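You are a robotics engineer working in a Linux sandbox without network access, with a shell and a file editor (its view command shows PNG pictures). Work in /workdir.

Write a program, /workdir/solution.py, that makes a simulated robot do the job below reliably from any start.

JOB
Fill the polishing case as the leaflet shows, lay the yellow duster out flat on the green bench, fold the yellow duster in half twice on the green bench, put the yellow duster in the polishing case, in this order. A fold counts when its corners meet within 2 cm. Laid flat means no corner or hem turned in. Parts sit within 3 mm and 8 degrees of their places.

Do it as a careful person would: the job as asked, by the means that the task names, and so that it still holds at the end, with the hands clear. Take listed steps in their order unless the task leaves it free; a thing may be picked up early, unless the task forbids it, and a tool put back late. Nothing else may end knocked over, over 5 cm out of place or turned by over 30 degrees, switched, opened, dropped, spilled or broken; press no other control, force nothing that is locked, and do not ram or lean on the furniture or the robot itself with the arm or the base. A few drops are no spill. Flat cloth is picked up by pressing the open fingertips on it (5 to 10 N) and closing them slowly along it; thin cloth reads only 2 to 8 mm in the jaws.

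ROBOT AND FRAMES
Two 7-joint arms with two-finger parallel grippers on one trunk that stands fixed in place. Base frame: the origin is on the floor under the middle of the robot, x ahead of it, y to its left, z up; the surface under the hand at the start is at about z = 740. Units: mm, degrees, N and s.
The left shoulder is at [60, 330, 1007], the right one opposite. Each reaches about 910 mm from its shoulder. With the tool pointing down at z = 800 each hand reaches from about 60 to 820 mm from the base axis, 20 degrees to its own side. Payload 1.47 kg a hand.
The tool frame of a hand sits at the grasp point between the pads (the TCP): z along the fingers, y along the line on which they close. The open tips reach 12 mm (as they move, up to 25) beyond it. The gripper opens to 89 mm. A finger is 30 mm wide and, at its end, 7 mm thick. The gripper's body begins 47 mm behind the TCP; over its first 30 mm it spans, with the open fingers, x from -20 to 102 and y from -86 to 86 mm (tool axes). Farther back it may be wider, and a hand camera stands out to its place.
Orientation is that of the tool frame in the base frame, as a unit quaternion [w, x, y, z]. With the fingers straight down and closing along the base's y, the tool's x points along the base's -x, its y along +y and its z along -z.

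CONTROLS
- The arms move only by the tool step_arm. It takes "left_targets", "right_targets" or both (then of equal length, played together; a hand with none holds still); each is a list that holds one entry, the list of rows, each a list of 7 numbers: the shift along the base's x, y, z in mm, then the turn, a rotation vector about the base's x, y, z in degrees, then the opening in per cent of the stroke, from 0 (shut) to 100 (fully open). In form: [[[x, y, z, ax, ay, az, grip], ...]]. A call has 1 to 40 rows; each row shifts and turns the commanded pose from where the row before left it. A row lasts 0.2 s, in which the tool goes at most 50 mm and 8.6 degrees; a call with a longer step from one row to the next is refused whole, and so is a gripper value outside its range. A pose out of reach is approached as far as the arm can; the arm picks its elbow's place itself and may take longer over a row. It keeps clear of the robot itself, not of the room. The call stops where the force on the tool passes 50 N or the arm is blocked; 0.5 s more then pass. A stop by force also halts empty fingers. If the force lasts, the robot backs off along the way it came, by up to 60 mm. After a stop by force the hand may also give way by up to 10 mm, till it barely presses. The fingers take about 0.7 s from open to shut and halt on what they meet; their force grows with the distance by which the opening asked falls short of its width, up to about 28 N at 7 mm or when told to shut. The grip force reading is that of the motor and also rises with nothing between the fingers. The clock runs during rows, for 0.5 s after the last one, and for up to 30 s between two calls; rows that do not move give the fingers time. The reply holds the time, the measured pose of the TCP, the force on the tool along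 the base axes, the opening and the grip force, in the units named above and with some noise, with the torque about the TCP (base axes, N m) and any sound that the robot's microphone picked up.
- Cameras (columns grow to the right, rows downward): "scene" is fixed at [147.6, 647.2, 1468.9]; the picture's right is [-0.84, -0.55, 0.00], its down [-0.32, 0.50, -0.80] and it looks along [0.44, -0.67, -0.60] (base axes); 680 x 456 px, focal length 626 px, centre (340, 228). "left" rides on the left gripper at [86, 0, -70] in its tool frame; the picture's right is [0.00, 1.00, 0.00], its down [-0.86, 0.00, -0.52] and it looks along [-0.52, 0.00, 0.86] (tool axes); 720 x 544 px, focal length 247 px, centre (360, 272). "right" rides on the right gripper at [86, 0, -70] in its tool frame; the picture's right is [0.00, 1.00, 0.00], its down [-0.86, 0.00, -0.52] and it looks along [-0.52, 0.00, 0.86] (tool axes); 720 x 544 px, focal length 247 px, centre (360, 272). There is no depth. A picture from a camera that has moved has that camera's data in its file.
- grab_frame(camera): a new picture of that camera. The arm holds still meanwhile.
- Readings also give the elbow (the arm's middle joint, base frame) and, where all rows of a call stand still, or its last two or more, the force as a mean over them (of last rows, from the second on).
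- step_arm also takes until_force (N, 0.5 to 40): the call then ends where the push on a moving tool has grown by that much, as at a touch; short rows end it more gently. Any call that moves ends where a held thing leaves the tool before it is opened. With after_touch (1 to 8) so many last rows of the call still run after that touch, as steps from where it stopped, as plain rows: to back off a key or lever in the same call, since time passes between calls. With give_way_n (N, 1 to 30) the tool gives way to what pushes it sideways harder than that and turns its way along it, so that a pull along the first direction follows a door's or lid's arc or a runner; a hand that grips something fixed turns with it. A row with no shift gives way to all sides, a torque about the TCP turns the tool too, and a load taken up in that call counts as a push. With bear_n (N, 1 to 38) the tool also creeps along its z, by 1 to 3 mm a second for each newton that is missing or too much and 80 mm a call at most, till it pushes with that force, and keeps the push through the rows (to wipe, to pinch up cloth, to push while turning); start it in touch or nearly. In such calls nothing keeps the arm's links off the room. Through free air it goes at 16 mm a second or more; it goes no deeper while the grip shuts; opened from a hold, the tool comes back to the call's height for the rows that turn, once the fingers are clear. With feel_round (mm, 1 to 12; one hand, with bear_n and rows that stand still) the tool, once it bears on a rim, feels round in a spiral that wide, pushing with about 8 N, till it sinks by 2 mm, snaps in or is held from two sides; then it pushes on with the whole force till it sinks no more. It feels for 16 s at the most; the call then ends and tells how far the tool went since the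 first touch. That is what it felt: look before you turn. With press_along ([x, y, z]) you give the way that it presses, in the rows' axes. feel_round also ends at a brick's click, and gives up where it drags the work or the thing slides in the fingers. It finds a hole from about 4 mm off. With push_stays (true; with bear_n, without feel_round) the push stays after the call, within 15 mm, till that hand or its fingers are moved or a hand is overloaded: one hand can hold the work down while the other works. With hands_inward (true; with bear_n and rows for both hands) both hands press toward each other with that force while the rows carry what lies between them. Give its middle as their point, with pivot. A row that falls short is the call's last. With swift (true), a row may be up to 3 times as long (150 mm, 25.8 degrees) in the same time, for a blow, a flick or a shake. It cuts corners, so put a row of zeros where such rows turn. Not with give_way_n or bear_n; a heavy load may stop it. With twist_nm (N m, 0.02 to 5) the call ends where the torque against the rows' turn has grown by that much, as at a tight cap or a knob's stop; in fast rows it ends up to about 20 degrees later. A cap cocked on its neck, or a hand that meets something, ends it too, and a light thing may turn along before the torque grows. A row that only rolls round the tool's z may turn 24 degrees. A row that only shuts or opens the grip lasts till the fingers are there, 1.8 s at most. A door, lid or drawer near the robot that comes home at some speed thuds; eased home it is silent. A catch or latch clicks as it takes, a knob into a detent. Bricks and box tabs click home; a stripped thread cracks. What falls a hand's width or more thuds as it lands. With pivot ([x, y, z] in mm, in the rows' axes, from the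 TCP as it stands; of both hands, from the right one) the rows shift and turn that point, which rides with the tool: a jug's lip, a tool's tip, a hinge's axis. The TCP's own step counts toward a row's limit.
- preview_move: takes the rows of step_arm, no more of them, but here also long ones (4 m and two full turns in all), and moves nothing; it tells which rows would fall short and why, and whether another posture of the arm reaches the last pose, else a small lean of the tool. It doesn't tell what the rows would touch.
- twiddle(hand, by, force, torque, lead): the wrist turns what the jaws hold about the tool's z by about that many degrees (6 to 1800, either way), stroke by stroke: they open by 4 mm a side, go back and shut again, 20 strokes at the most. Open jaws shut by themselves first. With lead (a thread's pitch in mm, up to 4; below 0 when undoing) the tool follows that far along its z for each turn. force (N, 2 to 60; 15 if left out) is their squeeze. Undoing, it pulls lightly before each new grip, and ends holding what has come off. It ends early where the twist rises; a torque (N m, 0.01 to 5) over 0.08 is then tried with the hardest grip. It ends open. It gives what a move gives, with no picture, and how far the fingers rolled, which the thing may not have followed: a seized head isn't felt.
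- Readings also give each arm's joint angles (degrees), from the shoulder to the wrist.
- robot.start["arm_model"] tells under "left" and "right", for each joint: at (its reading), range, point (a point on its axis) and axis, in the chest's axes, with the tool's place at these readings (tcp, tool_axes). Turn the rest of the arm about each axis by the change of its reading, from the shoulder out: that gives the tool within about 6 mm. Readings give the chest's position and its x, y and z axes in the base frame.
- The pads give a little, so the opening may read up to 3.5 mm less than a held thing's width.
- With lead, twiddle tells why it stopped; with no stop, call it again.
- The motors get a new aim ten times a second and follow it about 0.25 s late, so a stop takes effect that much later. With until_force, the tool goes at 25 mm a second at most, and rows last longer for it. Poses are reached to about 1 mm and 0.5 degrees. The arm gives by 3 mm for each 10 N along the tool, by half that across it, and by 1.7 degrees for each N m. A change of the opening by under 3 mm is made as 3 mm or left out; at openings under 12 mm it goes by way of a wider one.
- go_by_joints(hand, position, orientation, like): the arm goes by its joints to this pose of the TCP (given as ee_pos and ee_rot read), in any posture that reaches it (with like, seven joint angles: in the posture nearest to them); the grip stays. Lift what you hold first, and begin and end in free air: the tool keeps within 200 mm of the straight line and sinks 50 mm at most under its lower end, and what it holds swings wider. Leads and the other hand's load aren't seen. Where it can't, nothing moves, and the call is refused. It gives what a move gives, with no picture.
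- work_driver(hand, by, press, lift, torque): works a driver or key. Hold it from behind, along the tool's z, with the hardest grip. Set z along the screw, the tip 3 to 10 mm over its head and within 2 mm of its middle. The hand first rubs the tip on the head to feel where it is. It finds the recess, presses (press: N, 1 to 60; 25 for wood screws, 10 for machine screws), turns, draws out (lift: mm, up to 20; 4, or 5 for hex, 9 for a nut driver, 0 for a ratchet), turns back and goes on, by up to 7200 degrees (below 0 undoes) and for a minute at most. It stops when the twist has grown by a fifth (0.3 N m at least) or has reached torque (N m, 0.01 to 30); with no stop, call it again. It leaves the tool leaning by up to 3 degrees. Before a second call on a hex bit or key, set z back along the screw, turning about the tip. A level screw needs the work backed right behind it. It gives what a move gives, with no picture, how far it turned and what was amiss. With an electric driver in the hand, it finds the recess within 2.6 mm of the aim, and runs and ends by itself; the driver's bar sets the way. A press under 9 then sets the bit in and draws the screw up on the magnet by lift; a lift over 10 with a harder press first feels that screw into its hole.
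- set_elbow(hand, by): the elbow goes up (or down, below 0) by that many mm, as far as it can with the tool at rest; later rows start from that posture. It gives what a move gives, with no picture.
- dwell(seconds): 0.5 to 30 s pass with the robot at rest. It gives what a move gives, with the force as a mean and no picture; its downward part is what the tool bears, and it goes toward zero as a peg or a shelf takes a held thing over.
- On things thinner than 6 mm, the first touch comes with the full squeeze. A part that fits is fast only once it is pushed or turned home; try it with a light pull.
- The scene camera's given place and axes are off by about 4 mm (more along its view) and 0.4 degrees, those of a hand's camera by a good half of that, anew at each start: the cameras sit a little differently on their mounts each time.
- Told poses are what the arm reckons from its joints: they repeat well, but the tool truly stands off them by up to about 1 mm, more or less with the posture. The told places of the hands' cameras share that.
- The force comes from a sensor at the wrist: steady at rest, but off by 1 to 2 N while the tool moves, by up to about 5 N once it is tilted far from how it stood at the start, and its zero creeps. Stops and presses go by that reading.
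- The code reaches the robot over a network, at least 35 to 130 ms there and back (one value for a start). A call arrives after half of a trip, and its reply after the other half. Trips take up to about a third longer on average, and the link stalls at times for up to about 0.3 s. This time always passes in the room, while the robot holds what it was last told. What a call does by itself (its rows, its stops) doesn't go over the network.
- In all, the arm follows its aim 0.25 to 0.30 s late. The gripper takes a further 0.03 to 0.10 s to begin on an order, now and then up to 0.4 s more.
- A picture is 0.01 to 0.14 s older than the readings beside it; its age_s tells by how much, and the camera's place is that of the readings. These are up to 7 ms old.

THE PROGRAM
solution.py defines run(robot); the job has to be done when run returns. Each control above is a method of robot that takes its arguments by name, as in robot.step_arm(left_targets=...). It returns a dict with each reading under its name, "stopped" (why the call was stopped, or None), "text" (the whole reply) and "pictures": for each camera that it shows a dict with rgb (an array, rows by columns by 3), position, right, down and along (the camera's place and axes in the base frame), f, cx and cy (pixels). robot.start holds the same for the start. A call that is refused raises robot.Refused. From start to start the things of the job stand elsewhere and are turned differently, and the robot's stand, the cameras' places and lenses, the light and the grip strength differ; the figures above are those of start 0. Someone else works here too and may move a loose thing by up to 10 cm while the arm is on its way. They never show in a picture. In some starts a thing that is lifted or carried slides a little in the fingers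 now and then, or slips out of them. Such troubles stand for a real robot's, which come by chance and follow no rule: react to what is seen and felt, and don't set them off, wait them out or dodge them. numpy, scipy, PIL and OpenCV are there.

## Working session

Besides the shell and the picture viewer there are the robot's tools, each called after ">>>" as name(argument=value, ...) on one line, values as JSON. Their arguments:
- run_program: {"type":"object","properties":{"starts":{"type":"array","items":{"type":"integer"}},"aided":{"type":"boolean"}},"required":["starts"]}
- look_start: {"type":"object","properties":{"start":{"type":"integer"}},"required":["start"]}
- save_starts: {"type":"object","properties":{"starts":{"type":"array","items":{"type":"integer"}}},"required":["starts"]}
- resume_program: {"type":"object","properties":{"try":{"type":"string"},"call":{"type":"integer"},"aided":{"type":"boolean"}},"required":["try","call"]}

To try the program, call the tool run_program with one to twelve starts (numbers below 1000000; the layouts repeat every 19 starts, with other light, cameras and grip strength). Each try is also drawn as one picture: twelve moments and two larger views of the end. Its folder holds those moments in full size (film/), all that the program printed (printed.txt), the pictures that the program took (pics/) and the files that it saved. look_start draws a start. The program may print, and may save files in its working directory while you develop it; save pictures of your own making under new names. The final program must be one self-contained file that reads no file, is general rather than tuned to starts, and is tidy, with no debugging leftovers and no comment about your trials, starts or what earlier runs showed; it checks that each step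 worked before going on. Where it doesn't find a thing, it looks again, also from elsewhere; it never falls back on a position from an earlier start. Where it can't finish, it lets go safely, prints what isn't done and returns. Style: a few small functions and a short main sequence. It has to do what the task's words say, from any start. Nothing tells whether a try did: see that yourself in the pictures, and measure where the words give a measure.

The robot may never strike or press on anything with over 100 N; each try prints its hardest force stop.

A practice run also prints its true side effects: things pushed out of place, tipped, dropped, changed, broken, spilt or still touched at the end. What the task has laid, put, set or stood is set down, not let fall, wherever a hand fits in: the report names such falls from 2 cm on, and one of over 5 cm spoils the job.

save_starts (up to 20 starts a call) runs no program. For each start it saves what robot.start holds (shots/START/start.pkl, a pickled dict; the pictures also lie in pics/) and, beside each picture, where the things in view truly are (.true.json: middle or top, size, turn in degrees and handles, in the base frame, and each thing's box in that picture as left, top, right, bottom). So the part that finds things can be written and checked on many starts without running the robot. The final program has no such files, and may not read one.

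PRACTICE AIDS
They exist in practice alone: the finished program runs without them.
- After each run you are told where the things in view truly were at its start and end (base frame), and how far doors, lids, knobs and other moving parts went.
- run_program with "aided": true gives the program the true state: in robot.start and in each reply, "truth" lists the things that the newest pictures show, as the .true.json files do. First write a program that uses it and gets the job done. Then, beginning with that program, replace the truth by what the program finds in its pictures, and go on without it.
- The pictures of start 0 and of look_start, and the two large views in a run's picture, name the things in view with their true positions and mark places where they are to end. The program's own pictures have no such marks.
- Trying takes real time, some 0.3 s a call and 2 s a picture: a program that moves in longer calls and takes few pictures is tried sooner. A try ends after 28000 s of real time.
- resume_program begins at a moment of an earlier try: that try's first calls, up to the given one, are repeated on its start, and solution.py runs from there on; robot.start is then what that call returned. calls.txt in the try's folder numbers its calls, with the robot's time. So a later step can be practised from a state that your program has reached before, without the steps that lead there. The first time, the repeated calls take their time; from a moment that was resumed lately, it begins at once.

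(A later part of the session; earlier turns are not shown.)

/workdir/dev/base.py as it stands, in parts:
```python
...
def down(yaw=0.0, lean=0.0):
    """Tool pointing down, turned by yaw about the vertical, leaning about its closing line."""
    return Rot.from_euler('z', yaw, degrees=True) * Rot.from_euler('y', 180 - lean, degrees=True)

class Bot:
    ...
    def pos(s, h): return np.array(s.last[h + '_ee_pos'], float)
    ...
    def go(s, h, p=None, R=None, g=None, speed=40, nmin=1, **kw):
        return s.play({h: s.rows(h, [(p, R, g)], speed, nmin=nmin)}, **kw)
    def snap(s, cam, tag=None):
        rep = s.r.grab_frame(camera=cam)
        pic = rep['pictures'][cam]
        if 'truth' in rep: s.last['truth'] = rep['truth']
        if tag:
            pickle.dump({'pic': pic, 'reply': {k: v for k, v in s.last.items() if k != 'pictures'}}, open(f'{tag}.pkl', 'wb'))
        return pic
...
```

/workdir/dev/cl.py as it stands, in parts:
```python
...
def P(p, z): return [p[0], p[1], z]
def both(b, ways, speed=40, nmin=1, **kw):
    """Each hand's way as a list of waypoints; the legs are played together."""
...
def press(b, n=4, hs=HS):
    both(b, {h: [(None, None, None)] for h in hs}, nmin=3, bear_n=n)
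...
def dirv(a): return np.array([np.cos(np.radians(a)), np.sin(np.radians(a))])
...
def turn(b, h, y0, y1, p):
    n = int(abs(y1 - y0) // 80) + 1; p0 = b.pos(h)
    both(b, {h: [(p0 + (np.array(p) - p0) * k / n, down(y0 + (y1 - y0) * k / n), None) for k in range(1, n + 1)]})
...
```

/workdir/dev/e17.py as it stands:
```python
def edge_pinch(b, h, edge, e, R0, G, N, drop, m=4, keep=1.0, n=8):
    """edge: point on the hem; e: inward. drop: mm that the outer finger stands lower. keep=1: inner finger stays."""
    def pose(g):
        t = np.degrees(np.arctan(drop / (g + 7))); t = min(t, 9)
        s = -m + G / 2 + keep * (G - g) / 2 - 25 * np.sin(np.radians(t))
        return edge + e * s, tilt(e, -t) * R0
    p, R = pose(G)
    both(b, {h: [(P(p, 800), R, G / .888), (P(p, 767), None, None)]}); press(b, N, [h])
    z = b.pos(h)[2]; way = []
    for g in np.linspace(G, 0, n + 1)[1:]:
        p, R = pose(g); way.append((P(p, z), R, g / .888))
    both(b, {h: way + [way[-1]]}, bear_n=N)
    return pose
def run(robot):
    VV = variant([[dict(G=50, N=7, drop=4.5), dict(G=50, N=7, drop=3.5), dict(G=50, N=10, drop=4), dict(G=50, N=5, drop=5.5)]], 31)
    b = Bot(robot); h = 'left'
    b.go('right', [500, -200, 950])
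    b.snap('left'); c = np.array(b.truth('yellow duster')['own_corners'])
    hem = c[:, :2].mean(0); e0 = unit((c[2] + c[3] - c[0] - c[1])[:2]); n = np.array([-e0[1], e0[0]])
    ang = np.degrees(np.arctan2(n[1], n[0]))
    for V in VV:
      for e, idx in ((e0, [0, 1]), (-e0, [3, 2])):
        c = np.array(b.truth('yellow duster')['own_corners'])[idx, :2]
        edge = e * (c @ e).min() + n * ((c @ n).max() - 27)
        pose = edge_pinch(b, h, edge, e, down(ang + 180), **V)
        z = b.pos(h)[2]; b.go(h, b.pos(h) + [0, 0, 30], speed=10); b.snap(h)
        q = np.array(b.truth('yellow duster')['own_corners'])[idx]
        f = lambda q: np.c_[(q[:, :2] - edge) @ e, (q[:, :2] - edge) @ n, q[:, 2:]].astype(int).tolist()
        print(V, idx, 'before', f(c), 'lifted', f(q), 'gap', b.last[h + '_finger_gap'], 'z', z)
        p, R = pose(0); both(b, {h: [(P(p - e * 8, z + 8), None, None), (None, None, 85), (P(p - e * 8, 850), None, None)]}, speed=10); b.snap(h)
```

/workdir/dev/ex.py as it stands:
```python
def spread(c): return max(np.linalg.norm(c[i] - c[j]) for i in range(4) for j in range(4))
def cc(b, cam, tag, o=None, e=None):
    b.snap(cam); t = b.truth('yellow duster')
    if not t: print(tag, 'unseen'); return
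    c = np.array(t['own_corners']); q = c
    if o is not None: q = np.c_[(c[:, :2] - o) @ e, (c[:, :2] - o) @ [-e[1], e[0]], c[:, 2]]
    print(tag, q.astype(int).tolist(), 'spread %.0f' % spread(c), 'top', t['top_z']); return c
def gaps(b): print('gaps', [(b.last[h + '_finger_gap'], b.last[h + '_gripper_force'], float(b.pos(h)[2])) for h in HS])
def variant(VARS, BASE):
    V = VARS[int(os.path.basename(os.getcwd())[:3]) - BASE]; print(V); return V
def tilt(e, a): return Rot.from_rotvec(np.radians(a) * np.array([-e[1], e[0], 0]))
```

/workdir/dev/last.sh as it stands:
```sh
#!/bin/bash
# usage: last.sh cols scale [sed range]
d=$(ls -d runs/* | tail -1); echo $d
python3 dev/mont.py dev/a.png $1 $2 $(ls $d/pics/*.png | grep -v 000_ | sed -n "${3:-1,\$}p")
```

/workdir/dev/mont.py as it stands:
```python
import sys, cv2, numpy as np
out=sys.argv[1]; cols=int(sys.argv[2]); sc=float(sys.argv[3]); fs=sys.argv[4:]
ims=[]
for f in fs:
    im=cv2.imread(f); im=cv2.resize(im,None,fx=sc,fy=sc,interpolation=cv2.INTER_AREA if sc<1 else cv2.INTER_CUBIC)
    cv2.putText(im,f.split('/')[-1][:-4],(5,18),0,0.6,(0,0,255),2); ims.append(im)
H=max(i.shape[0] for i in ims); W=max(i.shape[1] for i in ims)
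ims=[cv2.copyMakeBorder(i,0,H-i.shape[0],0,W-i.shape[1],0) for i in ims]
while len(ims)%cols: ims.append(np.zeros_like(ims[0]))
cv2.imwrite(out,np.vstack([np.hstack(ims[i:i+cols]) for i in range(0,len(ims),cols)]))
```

```bash
cd /workdir; python3 - <<'E'
import cv2,glob,numpy as np
rows=[]
for r in ['033','035']:
    fs=[f for f in sorted(glob.glob(f'runs/{r}_start9/pics/*.png')) if '000_' not in f][2:6]
    ims=[]
    for f in fs:
        im=cv2.imread(f); hsv=cv2.cvtColor(im,cv2.COLOR_BGR2HSV); m=(hsv[...,0]>20)&(hsv[...,0]<32)&(hsv[...,1]>130)
        ys,xs=np.nonzero(m); cx,cy=int(np.median(xs)),int(np.median(ys)); cy=min(cy,544-130)
        w=130 if len(ims)<2 else 90
        ims.append(cv2.resize(im[cy-w:cy+w,cx-w:cx+w],(420,420),interpolation=cv2.INTER_CUBIC))
    rows.append(np.hstack(ims))
cv2.imwrite('dev/a.png',np.vstack(rows))
E
```

```text
(no output)
```

View /workdir/dev/a.png

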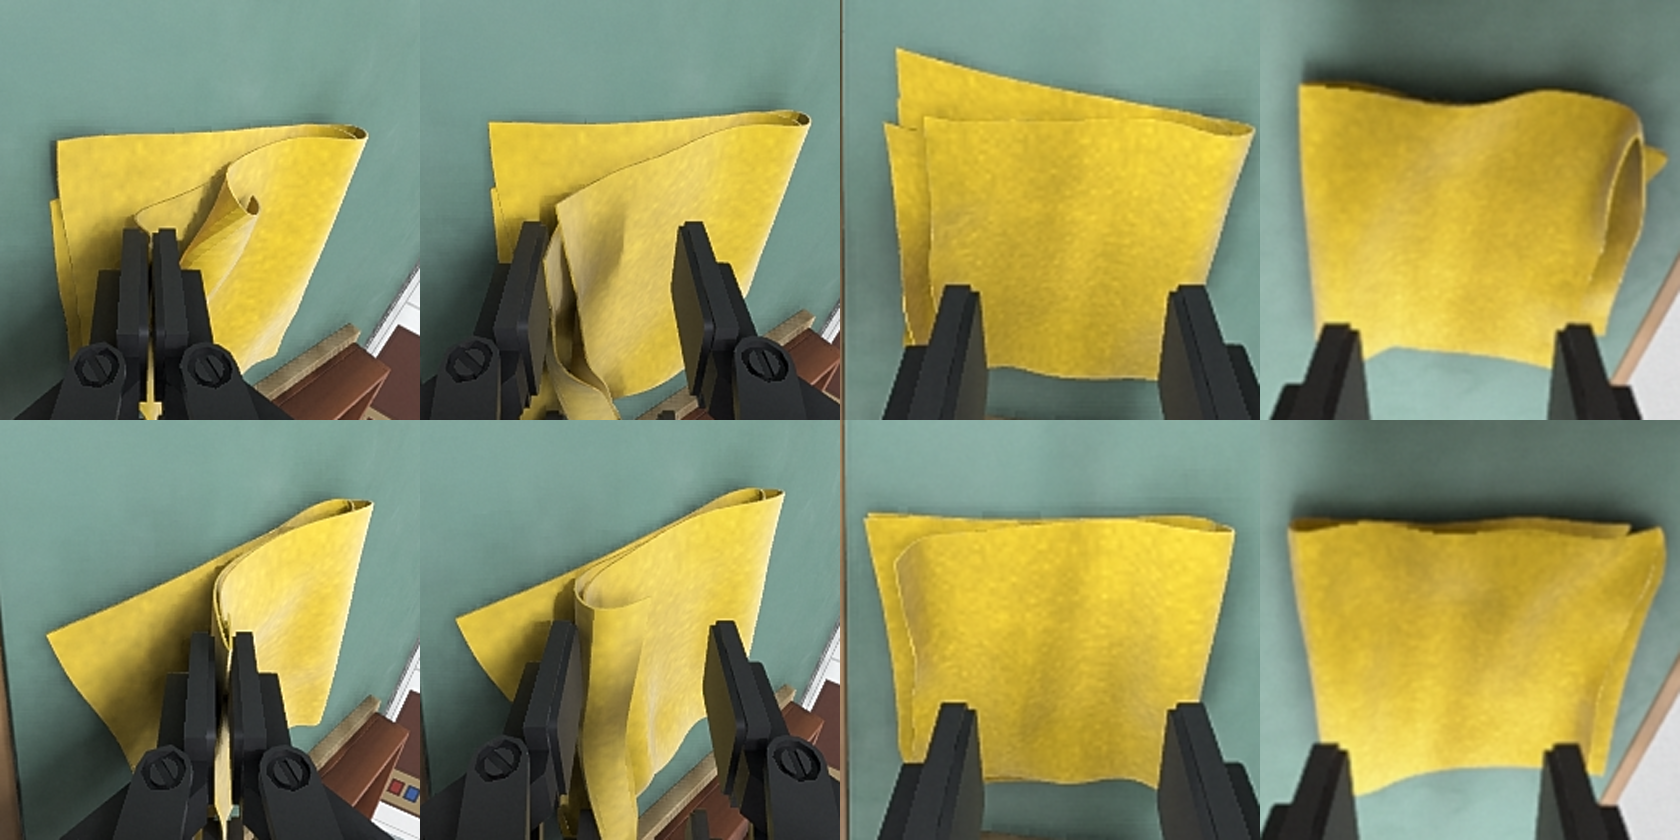

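```bash
cd /workdir; tail -1 runs/035_start9/calls.txt; cat > dev/e19.py <<'E'
VARS = [dict(G=56,N=7,at=75), dict(G=56,N=7,at=100)]
def run(robot):
    V = variant(VARS, 36); G = V['G']
    b = Bot(robot); h = 'right'
    c = cc(b, 'left', 'start'); L = c[:2, :2].mean(0)
    e = dirv(10); n = dirv(100)
    # brush
    b.go('right', [500, -200, 950])
    R = down(280)
    both(b, {'left': [(P(L + e * 70 - n * 25, 800), R, 0), (P(L + e * 70 - n * 25, 774), R, 0), (P(L - e * 20 - n * 25, 772), R, 0), (P(L - e * 20 - n * 25, 880), R, 0)]}, speed=10)
    cc(b, 'left', 'brushed')
    b.go('left', [450, 250, 950], g=100)
    R = down(190); p = L + e * V['at'] - n * (152 + 6 - G / 2)
    both(b, {h: [(P(p, 900), R, G / .888), (P(p, 768), R, None)]}); press(b, V['N'], [h]); z0 = b.pos(h)[2]; b.snap(h)
    way = [(P(p + n * (G - g) / 2, z0), R, g / .888) for g in np.linspace(G, 0, 8)[1:]]
    both(b, {h: way + [way[-1]]}, bear_n=V['N']); gaps(b); cc(b, h, 'pinched')
    p = b.pos(h)[:2]; x = 584 + V['at'] - 75
    both(b, {h: [(P(p + n * 15, 830), None, None), (P(p + n * 60, 910), None, None)]}, speed=12); gaps(b); cc(b, h, 'hang')
    both(b, {h: [([x, -60, 910], down(180), None), ([x, -125, 875], None, None)]}, speed=12); cc(b, h, 'rim')
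    both(b, {h: [([x, -220, 835], None, None), ([x, -262, 800], None, None)]}, speed=12); cc(b, h, 'laid')
    both(b, {h: [(None, None, 50), ([x, -262, 850], None, None), ([x, -200, 930], None, 100)]}, speed=12); cc(b, h, 'end')
E
cat dev/base.py dev/cl.py dev/ex.py dev/e19.py > solution.py
```

```text
48 103.5 s grab_frame
```

>>> resume_program(try="runs/035_start9", call=48, aided=true)

```text
start 9: the program ran to its end; ended at 139 s after 18 calls; force stops 0; side effects: lk red on the floor; picture: runs/036_start9/film.png
truly, at the start (base frame, mm): white compound bar middle [448.0, -257.0, 783.0], turned -87.0 degrees; red compound bar middle [393.0, -157.0, 783.0], turned -35.0 degrees; blue compound bar middle [405.0, -292.0, 783.0], turned -54.0 degrees; hard buffing wheel middle [395.0, -387.0, 762.0], turned -78.0 degrees; yellow duster middle [701.0, 299.0, 753.0], its own corners [[593.0, 216.0, 741.0], [810.0, 234.0, 741.0], [796.0, 390.0, 741.0], [596.0, 377.0, 741.0]], 40% lying open; green bench top [745.0, -192.0, 740.0], turned -90.0 degrees; polishing case top [584.0, -217.0, 758.0], turned -90.0 degrees; polishing board middle [542.0, -265.0, 746.0], turned -90.0 degrees; polishing case middle [584.0, -265.0, 779.0], turned -90.0 degrees
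truly, at the end (base frame, mm): white compound bar middle [448.0, -257.0, 783.0], turned -87.0 degrees; red compound bar middle [224.0, -155.0, 15.0], turned -6.0 degrees; blue compound bar middle [405.0, -292.0, 783.0], turned -54.0 degrees; hard buffing wheel middle [395.0, -387.0, 762.0], turned -78.0 degrees; yellow duster middle [579.0, -212.0, 763.0], its own corners [[490.0, -155.0, 759.0], [532.0, -127.0, 759.0], [491.0, -164.0, 761.0], [496.0, -154.0, 761.0]], 29% lying open; green bench top [745.0, -192.0, 740.0], turned -90.0 degrees; polishing case top [584.0, -217.0, 758.0], turned -90.0 degrees; polishing case middle [584.0, -265.0, 779.0], turned -90.0 degrees; polishing board middle [542.0, -265.0, 746.0], turned -90.0 degrees; polishing leaflet middle [885.0, -139.0, 873.0], turned -107.0 degrees
{'G': 56, 'N': 7, 'at': 75}
start [[367, 85, 742], [377, 75, 741], [384, 76, 766], [367, 84, 747]] spread 31 top 766.0
brushed [[366, 85, 742], [377, 75, 741], [364, 75, 752], [366, 84, 746]] spread 17 top 761.0
gaps [(88.8, 0.0, 949.7), (12.8, 27.8, 767.0)]
pinched [[366, 85, 741], [376, 75, 741], [367, 81, 753], [365, 84, 748]] spread 16 top 775.0
gaps [(88.8, 0.1, 949.6), (12.4, 27.8, 906.7)]
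hang [[366, 22, 772], [393, 45, 753], [364, 46, 786], [365, 41, 774]] spread 44 top 912.0
rim [[490, -101, 744], [527, -83, 741], [497, -92, 755], [497, -94, 744]] spread 41 top 880.0
laid [[490, -156, 759], [532, -127, 759], [491, -164, 762], [496, -154, 761]] spread 55 top 805.0
end [[490, -155, 759], [532, -127, 759], [491, -164, 761], [496, -154, 761]] spread 55 top 782.0
```

```bash
cd /workdir; bash dev/last.sh 4 0.55 '3,10'
```

```text
runs/036_start9
```

View /workdir/dev/a.png

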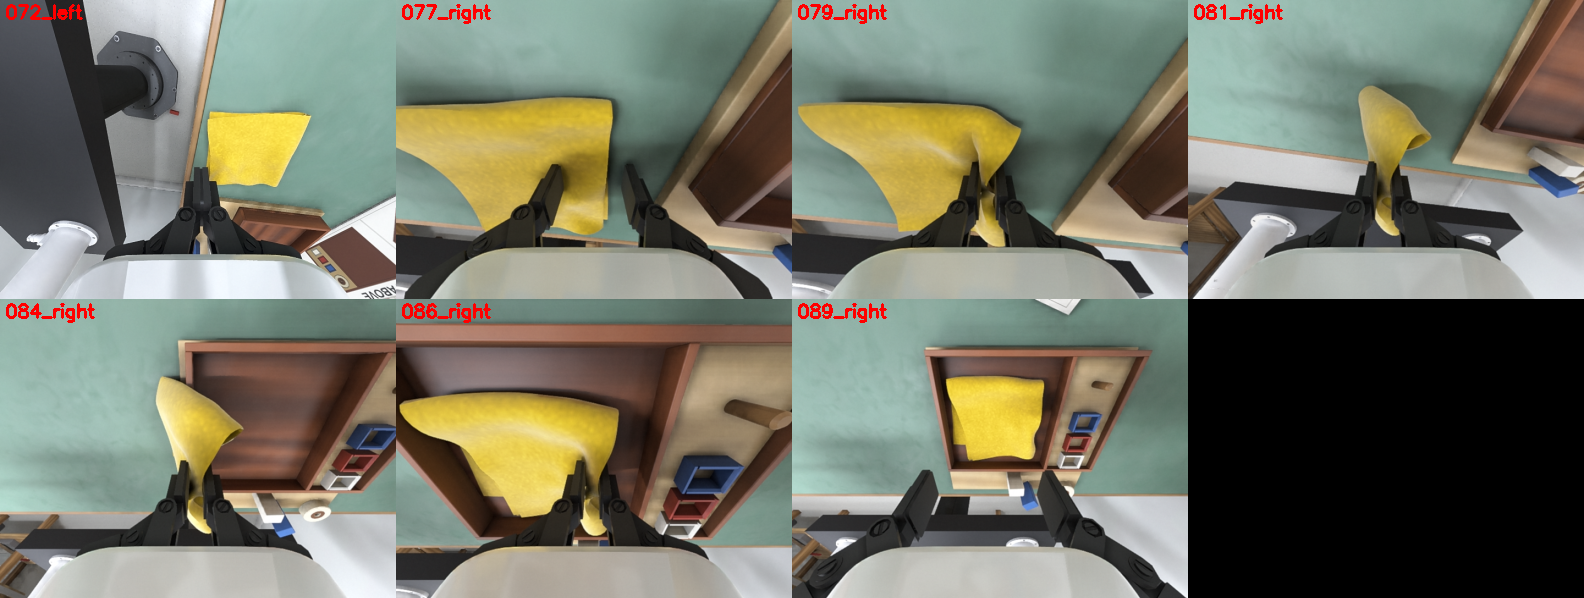

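```bash
cd /workdir; python3 - <<'E'
s=open('dev/e17.py').read()
s=s.replace("[[dict(G=50, N=7, drop=4.5), dict(G=50, N=7, drop=3.5), dict(G=50, N=10, drop=4), dict(G=50, N=5, drop=5.5)]], 31","[[dict(G=50, N=8, drop=2), dict(G=50, N=8, drop=2.7), dict(G=50, N=8, drop=1.3), dict(G=50, N=8, drop=0.5)]], 37")
s=s.replace("    z = b.pos(h)[2]; way = []","    z = b.pos(h)[2]; way = []; print('   F', b.last[h + '_force'], 'lever %.1f' % (1000 * np.dot(b.last[h + '_wrist_torque'][:2], [e[1], -e[0]]) / b.last[h + '_force'][2]), z)")
s=s.replace("t = min(t, 9)","t = min(t, 5)")
open('dev/e17.py','w').write(s)
E
cat dev/base.py dev/cl.py dev/ex.py dev/e17.py > solution.py
```

```text
(no output)
```

>>> resume_program(try="runs/028_start9", call=34, aided=true)

```text
start 9: the program ran to its end; ended at 165 s after 58 calls; force stops 0; side effects: none; picture: runs/037_start9/film.png
truly, at the start (base frame, mm): white compound bar middle [448.0, -257.0, 783.0], turned -87.0 degrees; red compound bar middle [393.0, -157.0, 783.0], turned -35.0 degrees; blue compound bar middle [405.0, -292.0, 783.0], turned -54.0 degrees; hard buffing wheel middle [395.0, -387.0, 762.0], turned -78.0 degrees; yellow duster middle [701.0, 299.0, 753.0], its own corners [[593.0, 216.0, 741.0], [810.0, 234.0, 741.0], [796.0, 390.0, 741.0], [596.0, 377.0, 741.0]], 40% lying open; green bench top [745.0, -192.0, 740.0], turned -90.0 degrees; polishing case top [584.0, -217.0, 758.0], turned -90.0 degrees; polishing board middle [542.0, -265.0, 746.0], turned -90.0 degrees; polishing case middle [584.0, -265.0, 779.0], turned -90.0 degrees
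truly, at the end (base frame, mm): white compound bar middle [448.0, -257.0, 783.0], turned -87.0 degrees; red compound bar middle [393.0, -157.0, 783.0], turned -35.0 degrees; blue compound bar middle [405.0, -292.0, 783.0], turned -54.0 degrees; hard buffing wheel middle [395.0, -387.0, 762.0], turned -78.0 degrees; yellow duster middle [528.0, 53.0, 743.0], its own corners [[379.0, 98.0, 741.0], [385.0, 93.0, 741.0], [663.0, 136.0, 741.0], [650.0, 141.0, 756.0]], 51% lying open; green bench top [745.0, -192.0, 740.0], turned -90.0 degrees; polishing case top [584.0, -217.0, 758.0], turned -90.0 degrees; polishing board middle [542.0, -265.0, 746.0], turned -90.0 degrees; polishing case middle [584.0, -265.0, 779.0], turned -90.0 degrees; polishing leaflet middle [885.0, -139.0, 873.0], turned -107.0 degrees
[{'G': 50, 'N': 8, 'drop': 2}, {'G': 50, 'N': 8, 'drop': 2.7}, {'G': 50, 'N': 8, 'drop': 1.3}, {'G': 50, 'N': 8, 'drop': 0.5}]
   F [-2.6, 2.5, 10.3] lever -10.2 762.9
{'G': 50, 'N': 8, 'drop': 2} [0, 1] before [[0, 26], [6, 14]] lifted [[44, 26, 767], [18, 16, 741]] gap 2.0 z 765.3
   F [-1.8, 1.3, 7.2] lever 8.8 762.7
{'G': 50, 'N': 8, 'drop': 2} [3, 2] before [[7, 26], [0, 18]] lifted [[36, 19, 781], [48, 20, 762]] gap 8.8 z 765.0
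   F [-2.9, 2.9, 11.2] lever -24.2 763.0
{'G': 50, 'N': 8, 'drop': 2.7} [0, 1] before [[0, 26], [0, 19]] lifted [[44, 25, 770], [45, 19, 766]] gap 3.2 z 765.3
   F [-1.1, 0.9, 6.3] lever -16.4 762.5
{'G': 50, 'N': 8, 'drop': 2.7} [3, 2] before [[7, 27], [0, 19]] lifted [[44, 5, 787], [45, 18, 763]] gap 5.6 z 765.0
   F [-1.5, 1.4, 9.8] lever 3.9 762.6
{'G': 50, 'N': 8, 'drop': 1.3} [0, 1] before [[0, 27], [0, 16]] lifted [[43, 27, 772], [45, 18, 768]] gap 3.2 z 765.3
   F [-1.7, 0.3, 7.2] lever 26.5 762.7
{'G': 50, 'N': 8, 'drop': 1.3} [3, 2] before [[12, 27], [0, 22]] lifted [[40, 23, 793], [38, 24, 762]] gap 13.2 z 765.5
   F [-1.0, 2.4, 9.6] lever 12.5 762.6
{'G': 50, 'N': 8, 'drop': 0.5} [0, 1] before [[0, 26], [3, 18]] lifted [[39, 28, 767], [40, 18, 756]] gap 12.8 z 765.6
   F [-1.7, 1.1, 7.4] lever 30.3 763.1
{'G': 50, 'N': 8, 'drop': 0.5} [3, 2] before [[12, 27], [0, 19]] lifted [[38, 23, 793], [1, 20, 741]] gap 12.8 z 765.5
```

```bash
cd /workdir; sed -n '48,56p' runs/036_start9/calls.txt | tr '\n' ';'; cat > dev/e19.py <<'E'
VARS = [dict(G=56,N=7,at=42,k='crease'), dict(G=66,N=10,at=28,k='crease'), dict(G=56,N=8,at=45,k='end'), dict(G=56,N=8,at=45,k='hem')]
def run(robot):
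    V = variant(VARS, 38); G = V['G']
    b = Bot(robot); h = 'right'
    c = cc(b, 'left', 'start'); L = c[:2, :2].mean(0)
    e = dirv(10); n = dirv(100)
    b.go('left', [450, 300, 950], g=100)
    if V['k'] == 'crease': yaw, d, edge, drop, x = 190, n, L + e * V['at'] - n * 154, 0, 584 + V['at'] - 75
    if V['k'] == 'end': yaw, d, edge, drop, x = 100, e, L - n * V['at'] - e * 8, 4, 584 + V['at'] - 75
    if V['k'] == 'hem': yaw, d, edge, drop, x = 190, -n, L + e * V['at'] + n * 6, 4, 584 - V['at'] + 75
    b.go(h, P(edge, 900), down(yaw))
    edge_pinch(b, h, edge, d, down(yaw), G, V['N'], drop); gaps(b); cc(b, h, 'pinched')
    p = b.pos(h)[:2]
    both(b, {h: [(P(p + d * 15, 830), down(yaw), None), (P(p + d * 60, 935), None, None)]}, speed=12); gaps(b); cc(b, h, 'hang')
    if V['k'] == 'hem': turn(b, h, 190, 360, [x, -40, 935])
    else: b.go(h, [x, -40, 935], down(180), speed=15)
    both(b, {h: [([x, -70, 900], None, None), ([x, -130, 870], None, None)]}, speed=12); cc(b, h, 'rim')
    both(b, {h: [([x, -220, 835], None, None), ([x, -262, 800], None, None)]}, speed=12); cc(b, h, 'laid')
    both(b, {h: [(None, None, 65), ([x, -262, 850], None, None), ([x, -200, 930], None, 100)]}, speed=12); cc(b, h, 'end')
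E
sed -n '/^def edge_pinch/,/return pose/p' dev/e17.py | grep -v "print(" | sed 's/    for g in np.linspace/    z = b.pos(h)[2]; way = []\n    for g in np.linspace/' >> dev/ex.py
cat dev/base.py dev/cl.py dev/ex.py dev/e19.py > solution.py
```

```text
48 103.5 s grab_frame;49 103.7 s grab_frame;50 105.3 s step_arm;51 113.0 s step_arm;52 113.1 s grab_frame;53 115.0 s step_arm;54 118.8 s step_arm;55 120.0 s step_arm;56 120.2 s grab_frame;
```

>>> resume_program(try="runs/036_start9", call=52, aided=true)

```text
start 9: the program ran to its end; ended at 142 s after 16 calls; force stops 0; side effects: lk red on the floor; picture: runs/038_start9/film.png
truly, at the start (base frame, mm): white compound bar middle [448.0, -257.0, 783.0], turned -87.0 degrees; red compound bar middle [393.0, -157.0, 783.0], turned -35.0 degrees; blue compound bar middle [405.0, -292.0, 783.0], turned -54.0 degrees; hard buffing wheel middle [395.0, -387.0, 762.0], turned -78.0 degrees; yellow duster middle [701.0, 299.0, 753.0], its own corners [[593.0, 216.0, 741.0], [810.0, 234.0, 741.0], [796.0, 390.0, 741.0], [596.0, 377.0, 741.0]], 40% lying open; green bench top [745.0, -192.0, 740.0], turned -90.0 degrees; polishing case top [584.0, -217.0, 758.0], turned -90.0 degrees; polishing board middle [542.0, -265.0, 746.0], turned -90.0 degrees; polishing case middle [584.0, -265.0, 779.0], turned -90.0 degrees
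truly, at the end (base frame, mm): white compound bar middle [448.0, -257.0, 783.0], turned -87.0 degrees; red compound bar middle [224.0, -155.0, 15.0], turned -6.0 degrees; blue compound bar middle [405.0, -292.0, 783.0], turned -54.0 degrees; hard buffing wheel middle [395.0, -387.0, 762.0], turned -78.0 degrees; yellow duster middle [569.0, -217.0, 762.0], its own corners [[488.0, -147.0, 773.0], [498.0, -146.0, 759.0], [488.0, -170.0, 767.0], [494.0, -165.0, 765.0]], 28% lying open; green bench top [745.0, -192.0, 740.0], turned -90.0 degrees; polishing case top [584.0, -217.0, 758.0], turned -90.0 degrees; polishing board middle [542.0, -265.0, 746.0], turned -90.0 degrees; polishing case middle [584.0, -265.0, 779.0], turned -90.0 degrees; polishing leaflet middle [885.0, -139.0, 873.0], turned -107.0 degrees
{'G': 56, 'N': 7, 'at': 42, 'k': 'crease'}
start [[366, 85, 742], [377, 75, 741], [364, 75, 752], [366, 84, 746]] spread 17 top 761.0
gaps [(88.8, 0.0, 949.6), (4.4, 8.8, 767.6)]
pinched [[366, 85, 742], [377, 75, 741], [367, 80, 749], [366, 85, 748]] spread 16 top 781.0
gaps [(88.8, 0.1, 949.5), (3.2, 6.0, 932.0)]
hang [[350, 47, 783], [367, 43, 782], [356, 69, 817], [364, 61, 803]] spread 45 top 940.0
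rim [[484, -81, 741], [501, -82, 741], [494, -86, 758], [497, -94, 745]] spread 20 top 878.0
laid [[488, -147, 774], [498, -146, 759], [488, -171, 768], [494, -166, 766]] spread 28 top 809.0
end [[488, -147, 773], [498, -146, 759], [488, -170, 767], [494, -165, 765]] spread 27 top 782.0
```

>>> resume_program(try="runs/036_start9", call=52, aided=true)

```text
start 9: the program ran to its end; ended at 142 s after 16 calls; force stops 0; side effects: lk red on the floor; picture: runs/039_start9/film.png
truly, at the start (base frame, mm): white compound bar middle [448.0, -257.0, 783.0], turned -87.0 degrees; red compound bar middle [393.0, -157.0, 783.0], turned -35.0 degrees; blue compound bar middle [405.0, -292.0, 783.0], turned -54.0 degrees; hard buffing wheel middle [395.0, -387.0, 762.0], turned -78.0 degrees; yellow duster middle [701.0, 299.0, 753.0], its own corners [[593.0, 216.0, 741.0], [810.0, 234.0, 741.0], [796.0, 390.0, 741.0], [596.0, 377.0, 741.0]], 40% lying open; green bench top [745.0, -192.0, 740.0], turned -90.0 degrees; polishing case top [584.0, -217.0, 758.0], turned -90.0 degrees; polishing board middle [542.0, -265.0, 746.0], turned -90.0 degrees; polishing case middle [584.0, -265.0, 779.0], turned -90.0 degrees
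truly, at the end (base frame, mm): white compound bar middle [448.0, -257.0, 783.0], turned -87.0 degrees; red compound bar middle [224.0, -155.0, 15.0], turned -6.0 degrees; blue compound bar middle [405.0, -292.0, 783.0], turned -54.0 degrees; hard buffing wheel middle [395.0, -387.0, 762.0], turned -78.0 degrees; yellow duster middle [574.0, -223.0, 764.0], its own corners [[492.0, -154.0, 759.0], [506.0, -152.0, 759.0], [492.0, -179.0, 764.0], [500.0, -163.0, 763.0]], 26% lying open; green bench top [745.0, -192.0, 740.0], turned -90.0 degrees; polishing case top [584.0, -217.0, 758.0], turned -90.0 degrees; polishing board middle [542.0, -265.0, 746.0], turned -90.0 degrees; polishing case middle [584.0, -265.0, 779.0], turned -90.0 degrees; polishing leaflet middle [885.0, -139.0, 873.0], turned -107.0 degrees
{'G': 66, 'N': 10, 'at': 28, 'k': 'crease'}
start [[366, 85, 742], [377, 75, 741], [364, 75, 752], [366, 84, 746]] spread 17 top 761.0
gaps [(88.8, 0.0, 949.6), (4.0, 7.2, 767.2)]
pinched [[362, 79, 742], [373, 70, 741], [366, 72, 756], [361, 79, 746]] spread 17 top 780.0
gaps [(88.8, 0.1, 949.5), (3.6, 6.5, 929.6)]
hang [[372, 42, 780], [383, 44, 777], [372, 65, 815], [378, 65, 796]] spread 45 top 939.0
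rim [[497, -83, 741], [513, -83, 741], [506, -92, 761], [509, -91, 745]] spread 24 top 880.0
laid [[491, -156, 759], [506, -153, 759], [498, -182, 774], [500, -166, 762]] spread 34 top 810.0
end [[492, -154, 759], [506, -152, 759], [492, -179, 764], [500, -163, 763]] spread 31 top 784.0
```

>>> resume_program(try="runs/036_start9", call=52, aided=true)

```text
start 9: the program ran to its end; ended at 141 s after 16 calls; force stops 0; side effects: lk red on the floor; picture: runs/040_start9/film.png
truly, at the start (base frame, mm): white compound bar middle [448.0, -257.0, 783.0], turned -87.0 degrees; red compound bar middle [393.0, -157.0, 783.0], turned -35.0 degrees; blue compound bar middle [405.0, -292.0, 783.0], turned -54.0 degrees; hard buffing wheel middle [395.0, -387.0, 762.0], turned -78.0 degrees; yellow duster middle [701.0, 299.0, 753.0], its own corners [[593.0, 216.0, 741.0], [810.0, 234.0, 741.0], [796.0, 390.0, 741.0], [596.0, 377.0, 741.0]], 40% lying open; green bench top [745.0, -192.0, 740.0], turned -90.0 degrees; polishing case top [584.0, -217.0, 758.0], turned -90.0 degrees; polishing board middle [542.0, -265.0, 746.0], turned -90.0 degrees; polishing case middle [584.0, -265.0, 779.0], turned -90.0 degrees
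truly, at the end (base frame, mm): white compound bar middle [448.0, -257.0, 783.0], turned -87.0 degrees; red compound bar middle [224.0, -155.0, 15.0], turned -6.0 degrees; blue compound bar middle [405.0, -292.0, 783.0], turned -54.0 degrees; hard buffing wheel middle [395.0, -387.0, 762.0], turned -78.0 degrees; yellow duster middle [569.0, -194.0, 767.0], its own corners [[522.0, -289.0, 767.0], [518.0, -57.0, 741.0], [519.0, -294.0, 780.0], [514.0, -297.0, 774.0]], 35% lying open; green bench top [745.0, -192.0, 740.0], turned -90.0 degrees; polishing case top [584.0, -217.0, 758.0], turned -90.0 degrees; polishing board middle [542.0, -265.0, 746.0], turned -90.0 degrees; polishing case middle [584.0, -265.0, 779.0], turned -90.0 degrees; polishing leaflet middle [885.0, -139.0, 873.0], turned -107.0 degrees
{'G': 56, 'N': 8, 'at': 45, 'k': 'end'}
start [[366, 85, 742], [377, 75, 741], [364, 75, 752], [366, 84, 746]] spread 17 top 761.0
gaps [(88.8, 0.0, 949.6), (7.2, 5.7, 766.6)]
pinched [[417, 89, 751], [405, 79, 740], [426, 70, 774], [413, 72, 766]] spread 41 top 774.0
gaps [(88.8, 0.1, 949.5), (3.2, 27.9, 932.2)]
hang [[468, 98, 905], [404, 89, 741], [489, 77, 931], [470, 79, 932]] spread 208 top 936.0
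rim [[509, -132, 839], [479, 17, 741], [529, -116, 870], [529, -145, 862]] spread 208 top 873.0
laid [[510, -267, 769], [518, -57, 741], [528, -249, 800], [529, -277, 792]] spread 226 top 803.0
end [[522, -289, 767], [518, -57, 741], [519, -294, 780], [514, -297, 774]] spread 242 top 802.0
```

>>> resume_program(try="runs/036_start9", call=52, aided=true)

```text
start 9: the program ran to its end; ended at 144 s after 16 calls; force stops 0; side effects: lk red on the floor; picture: runs/041_start9/film.png
truly, at the start (base frame, mm): white compound bar middle [448.0, -257.0, 783.0], turned -87.0 degrees; red compound bar middle [393.0, -157.0, 783.0], turned -35.0 degrees; blue compound bar middle [405.0, -292.0, 783.0], turned -54.0 degrees; hard buffing wheel middle [395.0, -387.0, 762.0], turned -78.0 degrees; yellow duster middle [701.0, 299.0, 753.0], its own corners [[593.0, 216.0, 741.0], [810.0, 234.0, 741.0], [796.0, 390.0, 741.0], [596.0, 377.0, 741.0]], 40% lying open; green bench top [745.0, -192.0, 740.0], turned -90.0 degrees; polishing case top [584.0, -217.0, 758.0], turned -90.0 degrees; polishing board middle [542.0, -265.0, 746.0], turned -90.0 degrees; polishing case middle [584.0, -265.0, 779.0], turned -90.0 degrees
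truly, at the end (base frame, mm): white compound bar middle [448.0, -257.0, 783.0], turned -87.0 degrees; red compound bar middle [224.0, -155.0, 15.0], turned -6.0 degrees; blue compound bar middle [405.0, -292.0, 783.0], turned -54.0 degrees; hard buffing wheel middle [395.0, -387.0, 762.0], turned -78.0 degrees; yellow duster middle [595.0, -209.0, 770.0], its own corners [[656.0, -302.0, 758.0], [525.0, -121.0, 788.0], [655.0, -303.0, 761.0], [654.0, -303.0, 760.0]], 26% lying open; green bench top [745.0, -192.0, 740.0], turned -90.0 degrees; polishing case top [584.0, -217.0, 758.0], turned -90.0 degrees; polishing case middle [584.0, -265.0, 779.0], turned -90.0 degrees; polishing board middle [542.0, -265.0, 746.0], turned -90.0 degrees; polishing leaflet middle [885.0, -139.0, 873.0], turned -107.0 degrees
{'G': 56, 'N': 8, 'at': 45, 'k': 'hem'}
start [[366, 85, 742], [377, 75, 741], [364, 75, 752], [366, 84, 746]] spread 17 top 761.0
gaps [(88.8, 0.0, 950.3), (8.4, 9.5, 766.6)]
pinched [[379, 40, 741], [388, 48, 741], [383, 54, 766], [381, 50, 749]] spread 29 top 768.0
gaps [(88.8, 0.1, 950.2), (8.4, 8.3, 930.3)]
hang [[388, -21, 903], [421, 86, 755], [387, -15, 927], [390, -11, 913]] spread 202 top 930.0
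rim [[661, -132, 843], [524, -104, 741], [659, -142, 869], [656, -142, 855]] spread 190 top 869.0
laid [[662, -265, 772], [526, -121, 789], [657, -278, 801], [657, -274, 784]] spread 205 top 804.0
end [[656, -302, 758], [525, -121, 788], [655, -303, 761], [654, -303, 760]] spread 225 top 802.0
```

```bash
cd /workdir; python3 - <<'E'
s=open('dev/ex.py').read()
s=s.replace("for g in np.linspace(G, 0, n + 1)[1:]:","for g in [*np.linspace(G, 18, int((G - 18) / 6) + 1)[1:], 0]:")
open('dev/ex.py','w').write(s)
s=open('dev/e19.py').read()
s=s.replace("[dict(G=56,N=7,at=42,k='crease'), dict(G=66,N=10,at=28,k='crease'), dict(G=56,N=8,at=45,k='end'), dict(G=56,N=8,at=45,k='hem')]","[dict(G=72,N=10,at=40,k='hem'), dict(G=72,N=10,at=40,k='end'), dict(G=38,N=5,at=35,k='crease')]").replace("VARS, 38","VARS, 42")
s=s.replace("; cc(b, h, 'rim')","").replace("; cc(b, h, 'laid')","").replace("[x, -262,","[x, -300 + G * .75,")
open('dev/e19.py','w').write(s)
E
cat dev/base.py dev/cl.py dev/ex.py dev/e19.py > solution.py
```

```text
(no output)
```

>>> resume_program(try="runs/036_start9", call=52, aided=true)

```text
start 9: the program ran to its end; ended at 144 s after 14 calls; force stops 0; side effects: lk red on the floor; picture: runs/042_start9/film.png
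truly, at the start (base frame, mm): white compound bar middle [448.0, -257.0, 783.0], turned -87.0 degrees; red compound bar middle [393.0, -157.0, 783.0], turned -35.0 degrees; blue compound bar middle [405.0, -292.0, 783.0], turned -54.0 degrees; hard buffing wheel middle [395.0, -387.0, 762.0], turned -78.0 degrees; yellow duster middle [701.0, 299.0, 753.0], its own corners [[593.0, 216.0, 741.0], [810.0, 234.0, 741.0], [796.0, 390.0, 741.0], [596.0, 377.0, 741.0]], 40% lying open; green bench top [745.0, -192.0, 740.0], turned -90.0 degrees; polishing case top [584.0, -217.0, 758.0], turned -90.0 degrees; polishing board middle [542.0, -265.0, 746.0], turned -90.0 degrees; polishing case middle [584.0, -265.0, 779.0], turned -90.0 degrees
truly, at the end (base frame, mm): white compound bar middle [448.0, -257.0, 783.0], turned -87.0 degrees; red compound bar middle [224.0, -155.0, 15.0], turned -6.0 degrees; blue compound bar middle [405.0, -292.0, 783.0], turned -54.0 degrees; hard buffing wheel middle [395.0, -387.0, 762.0], turned -78.0 degrees; yellow duster middle [594.0, -208.0, 771.0], its own corners [[657.0, -271.0, 758.0], [548.0, -120.0, 788.0], [656.0, -293.0, 767.0], [654.0, -286.0, 761.0]], 24% lying open; green bench top [745.0, -192.0, 740.0], turned -90.0 degrees; polishing case top [584.0, -217.0, 758.0], turned -90.0 degrees; polishing case middle [584.0, -265.0, 779.0], turned -90.0 degrees; polishing board middle [542.0, -265.0, 746.0], turned -90.0 degrees; polishing leaflet middle [885.0, -139.0, 873.0], turned -107.0 degrees
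{'G': 72, 'N': 10, 'at': 40, 'k': 'hem'}
start [[366, 85, 742], [377, 75, 741], [364, 75, 752], [366, 84, 746]] spread 17 top 761.0
gaps [(88.8, 0.1, 949.9), (15.2, 26.9, 766.6)]
pinched [[379, 28, 740], [390, 30, 741], [376, 38, 748], [380, 39, 742]] spread 18 top 765.0
gaps [(88.8, 0.0, 949.8), (7.6, 20.6, 929.4)]
hang [[391, -37, 896], [450, 72, 747], [388, -34, 910], [394, -28, 899]] spread 204 top 930.0
end [[657, -271, 758], [548, -120, 788], [656, -293, 767], [654, -286, 761]] spread 205 top 806.0
```

>>> resume_program(try="runs/036_start9", call=52, aided=true)

```text
start 9: the program ran to its end; ended at 140 s after 14 calls; force stops 0; side effects: lk red on the floor; picture: runs/043_start9/film.png
truly, at the start (base frame, mm): white compound bar middle [448.0, -257.0, 783.0], turned -87.0 degrees; red compound bar middle [393.0, -157.0, 783.0], turned -35.0 degrees; blue compound bar middle [405.0, -292.0, 783.0], turned -54.0 degrees; hard buffing wheel middle [395.0, -387.0, 762.0], turned -78.0 degrees; yellow duster middle [701.0, 299.0, 753.0], its own corners [[593.0, 216.0, 741.0], [810.0, 234.0, 741.0], [796.0, 390.0, 741.0], [596.0, 377.0, 741.0]], 40% lying open; green bench top [745.0, -192.0, 740.0], turned -90.0 degrees; polishing case top [584.0, -217.0, 758.0], turned -90.0 degrees; polishing board middle [542.0, -265.0, 746.0], turned -90.0 degrees; polishing case middle [584.0, -265.0, 779.0], turned -90.0 degrees
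truly, at the end (base frame, mm): white compound bar middle [448.0, -257.0, 783.0], turned -87.0 degrees; red compound bar middle [224.0, -155.0, 15.0], turned -6.0 degrees; blue compound bar middle [405.0, -292.0, 783.0], turned -54.0 degrees; hard buffing wheel middle [395.0, -387.0, 762.0], turned -78.0 degrees; yellow duster middle [551.0, -151.0, 766.0], its own corners [[447.0, -37.0, 741.0], [469.0, -71.0, 742.0], [525.0, -296.0, 759.0], [512.0, -282.0, 759.0]], 39% lying open; green bench top [745.0, -192.0, 740.0], turned -90.0 degrees; polishing case top [584.0, -217.0, 758.0], turned -90.0 degrees; polishing board middle [542.0, -265.0, 746.0], turned -90.0 degrees; polishing case middle [584.0, -265.0, 779.0], turned -90.0 degrees; polishing leaflet middle [885.0, -139.0, 873.0], turned -107.0 degrees
{'G': 72, 'N': 10, 'at': 40, 'k': 'end'}
start [[366, 85, 742], [377, 75, 741], [364, 75, 752], [366, 84, 746]] spread 17 top 761.0
gaps [(88.8, 0.0, 950.3), (2.8, 28.1, 766.6)]
pinched [[411, 76, 743], [420, 79, 740], [426, 87, 758], [422, 86, 743]] spread 24 top 775.0
gaps [(88.8, 0.1, 950.2), (2.4, 27.7, 930.5)]
hang [[407, 77, 754], [414, 77, 741], [484, 95, 922], [480, 95, 908]] spread 195 top 938.0
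end [[447, -37, 741], [469, -71, 742], [525, -296, 759], [512, -282, 759]] spread 271 top 799.0
```

>>> resume_program(try="runs/036_start9", call=52, aided=true)

```text
start 9: the program ran to its end; ended at 141 s after 14 calls; force stops 0; side effects: lk red on the floor; picture: runs/044_start9/film.png
truly, at the start (base frame, mm): white compound bar middle [448.0, -257.0, 783.0], turned -87.0 degrees; red compound bar middle [393.0, -157.0, 783.0], turned -35.0 degrees; blue compound bar middle [405.0, -292.0, 783.0], turned -54.0 degrees; hard buffing wheel middle [395.0, -387.0, 762.0], turned -78.0 degrees; yellow duster middle [701.0, 299.0, 753.0], its own corners [[593.0, 216.0, 741.0], [810.0, 234.0, 741.0], [796.0, 390.0, 741.0], [596.0, 377.0, 741.0]], 40% lying open; green bench top [745.0, -192.0, 740.0], turned -90.0 degrees; polishing case top [584.0, -217.0, 758.0], turned -90.0 degrees; polishing board middle [542.0, -265.0, 746.0], turned -90.0 degrees; polishing case middle [584.0, -265.0, 779.0], turned -90.0 degrees
truly, at the end (base frame, mm): white compound bar middle [448.0, -257.0, 783.0], turned -87.0 degrees; red compound bar middle [224.0, -155.0, 15.0], turned -6.0 degrees; blue compound bar middle [405.0, -292.0, 783.0], turned -54.0 degrees; hard buffing wheel middle [395.0, -387.0, 762.0], turned -78.0 degrees; yellow duster middle [576.0, -215.0, 762.0], its own corners [[491.0, -152.0, 759.0], [509.0, -152.0, 759.0], [500.0, -152.0, 763.0], [495.0, -151.0, 762.0]], 28% lying open; green bench top [745.0, -192.0, 740.0], turned -90.0 degrees; polishing case top [584.0, -219.0, 758.0], turned -90.0 degrees; polishing board middle [542.0, -265.0, 746.0], turned -90.0 degrees; polishing case middle [584.0,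 -266.0, 779.0], turned -90.0 degrees; polishing leaflet middle [885.0, -139.0, 873.0], turned -107.0 degrees
{'G': 38, 'N': 5, 'at': 35, 'k': 'crease'}
start [[366, 85, 742], [377, 75, 741], [364, 75, 752], [366, 84, 746]] spread 17 top 761.0
gaps [(88.8, 0.0, 949.5), (3.6, 4.4, 767.2)]
pinched [[367, 87, 742], [378, 77, 741], [368, 80, 752], [367, 86, 747]] spread 15 top 762.0
gaps [(88.8, 0.1, 949.5), (3.2, 3.8, 933.4)]
hang [[365, 26, 779], [380, 18, 781], [367, 48, 787], [364, 43, 784]] spread 33 top 925.0
end [[491, -152, 759], [509, -152, 759], [500, -152, 763], [495, -151, 762]] spread 18 top 779.0
```

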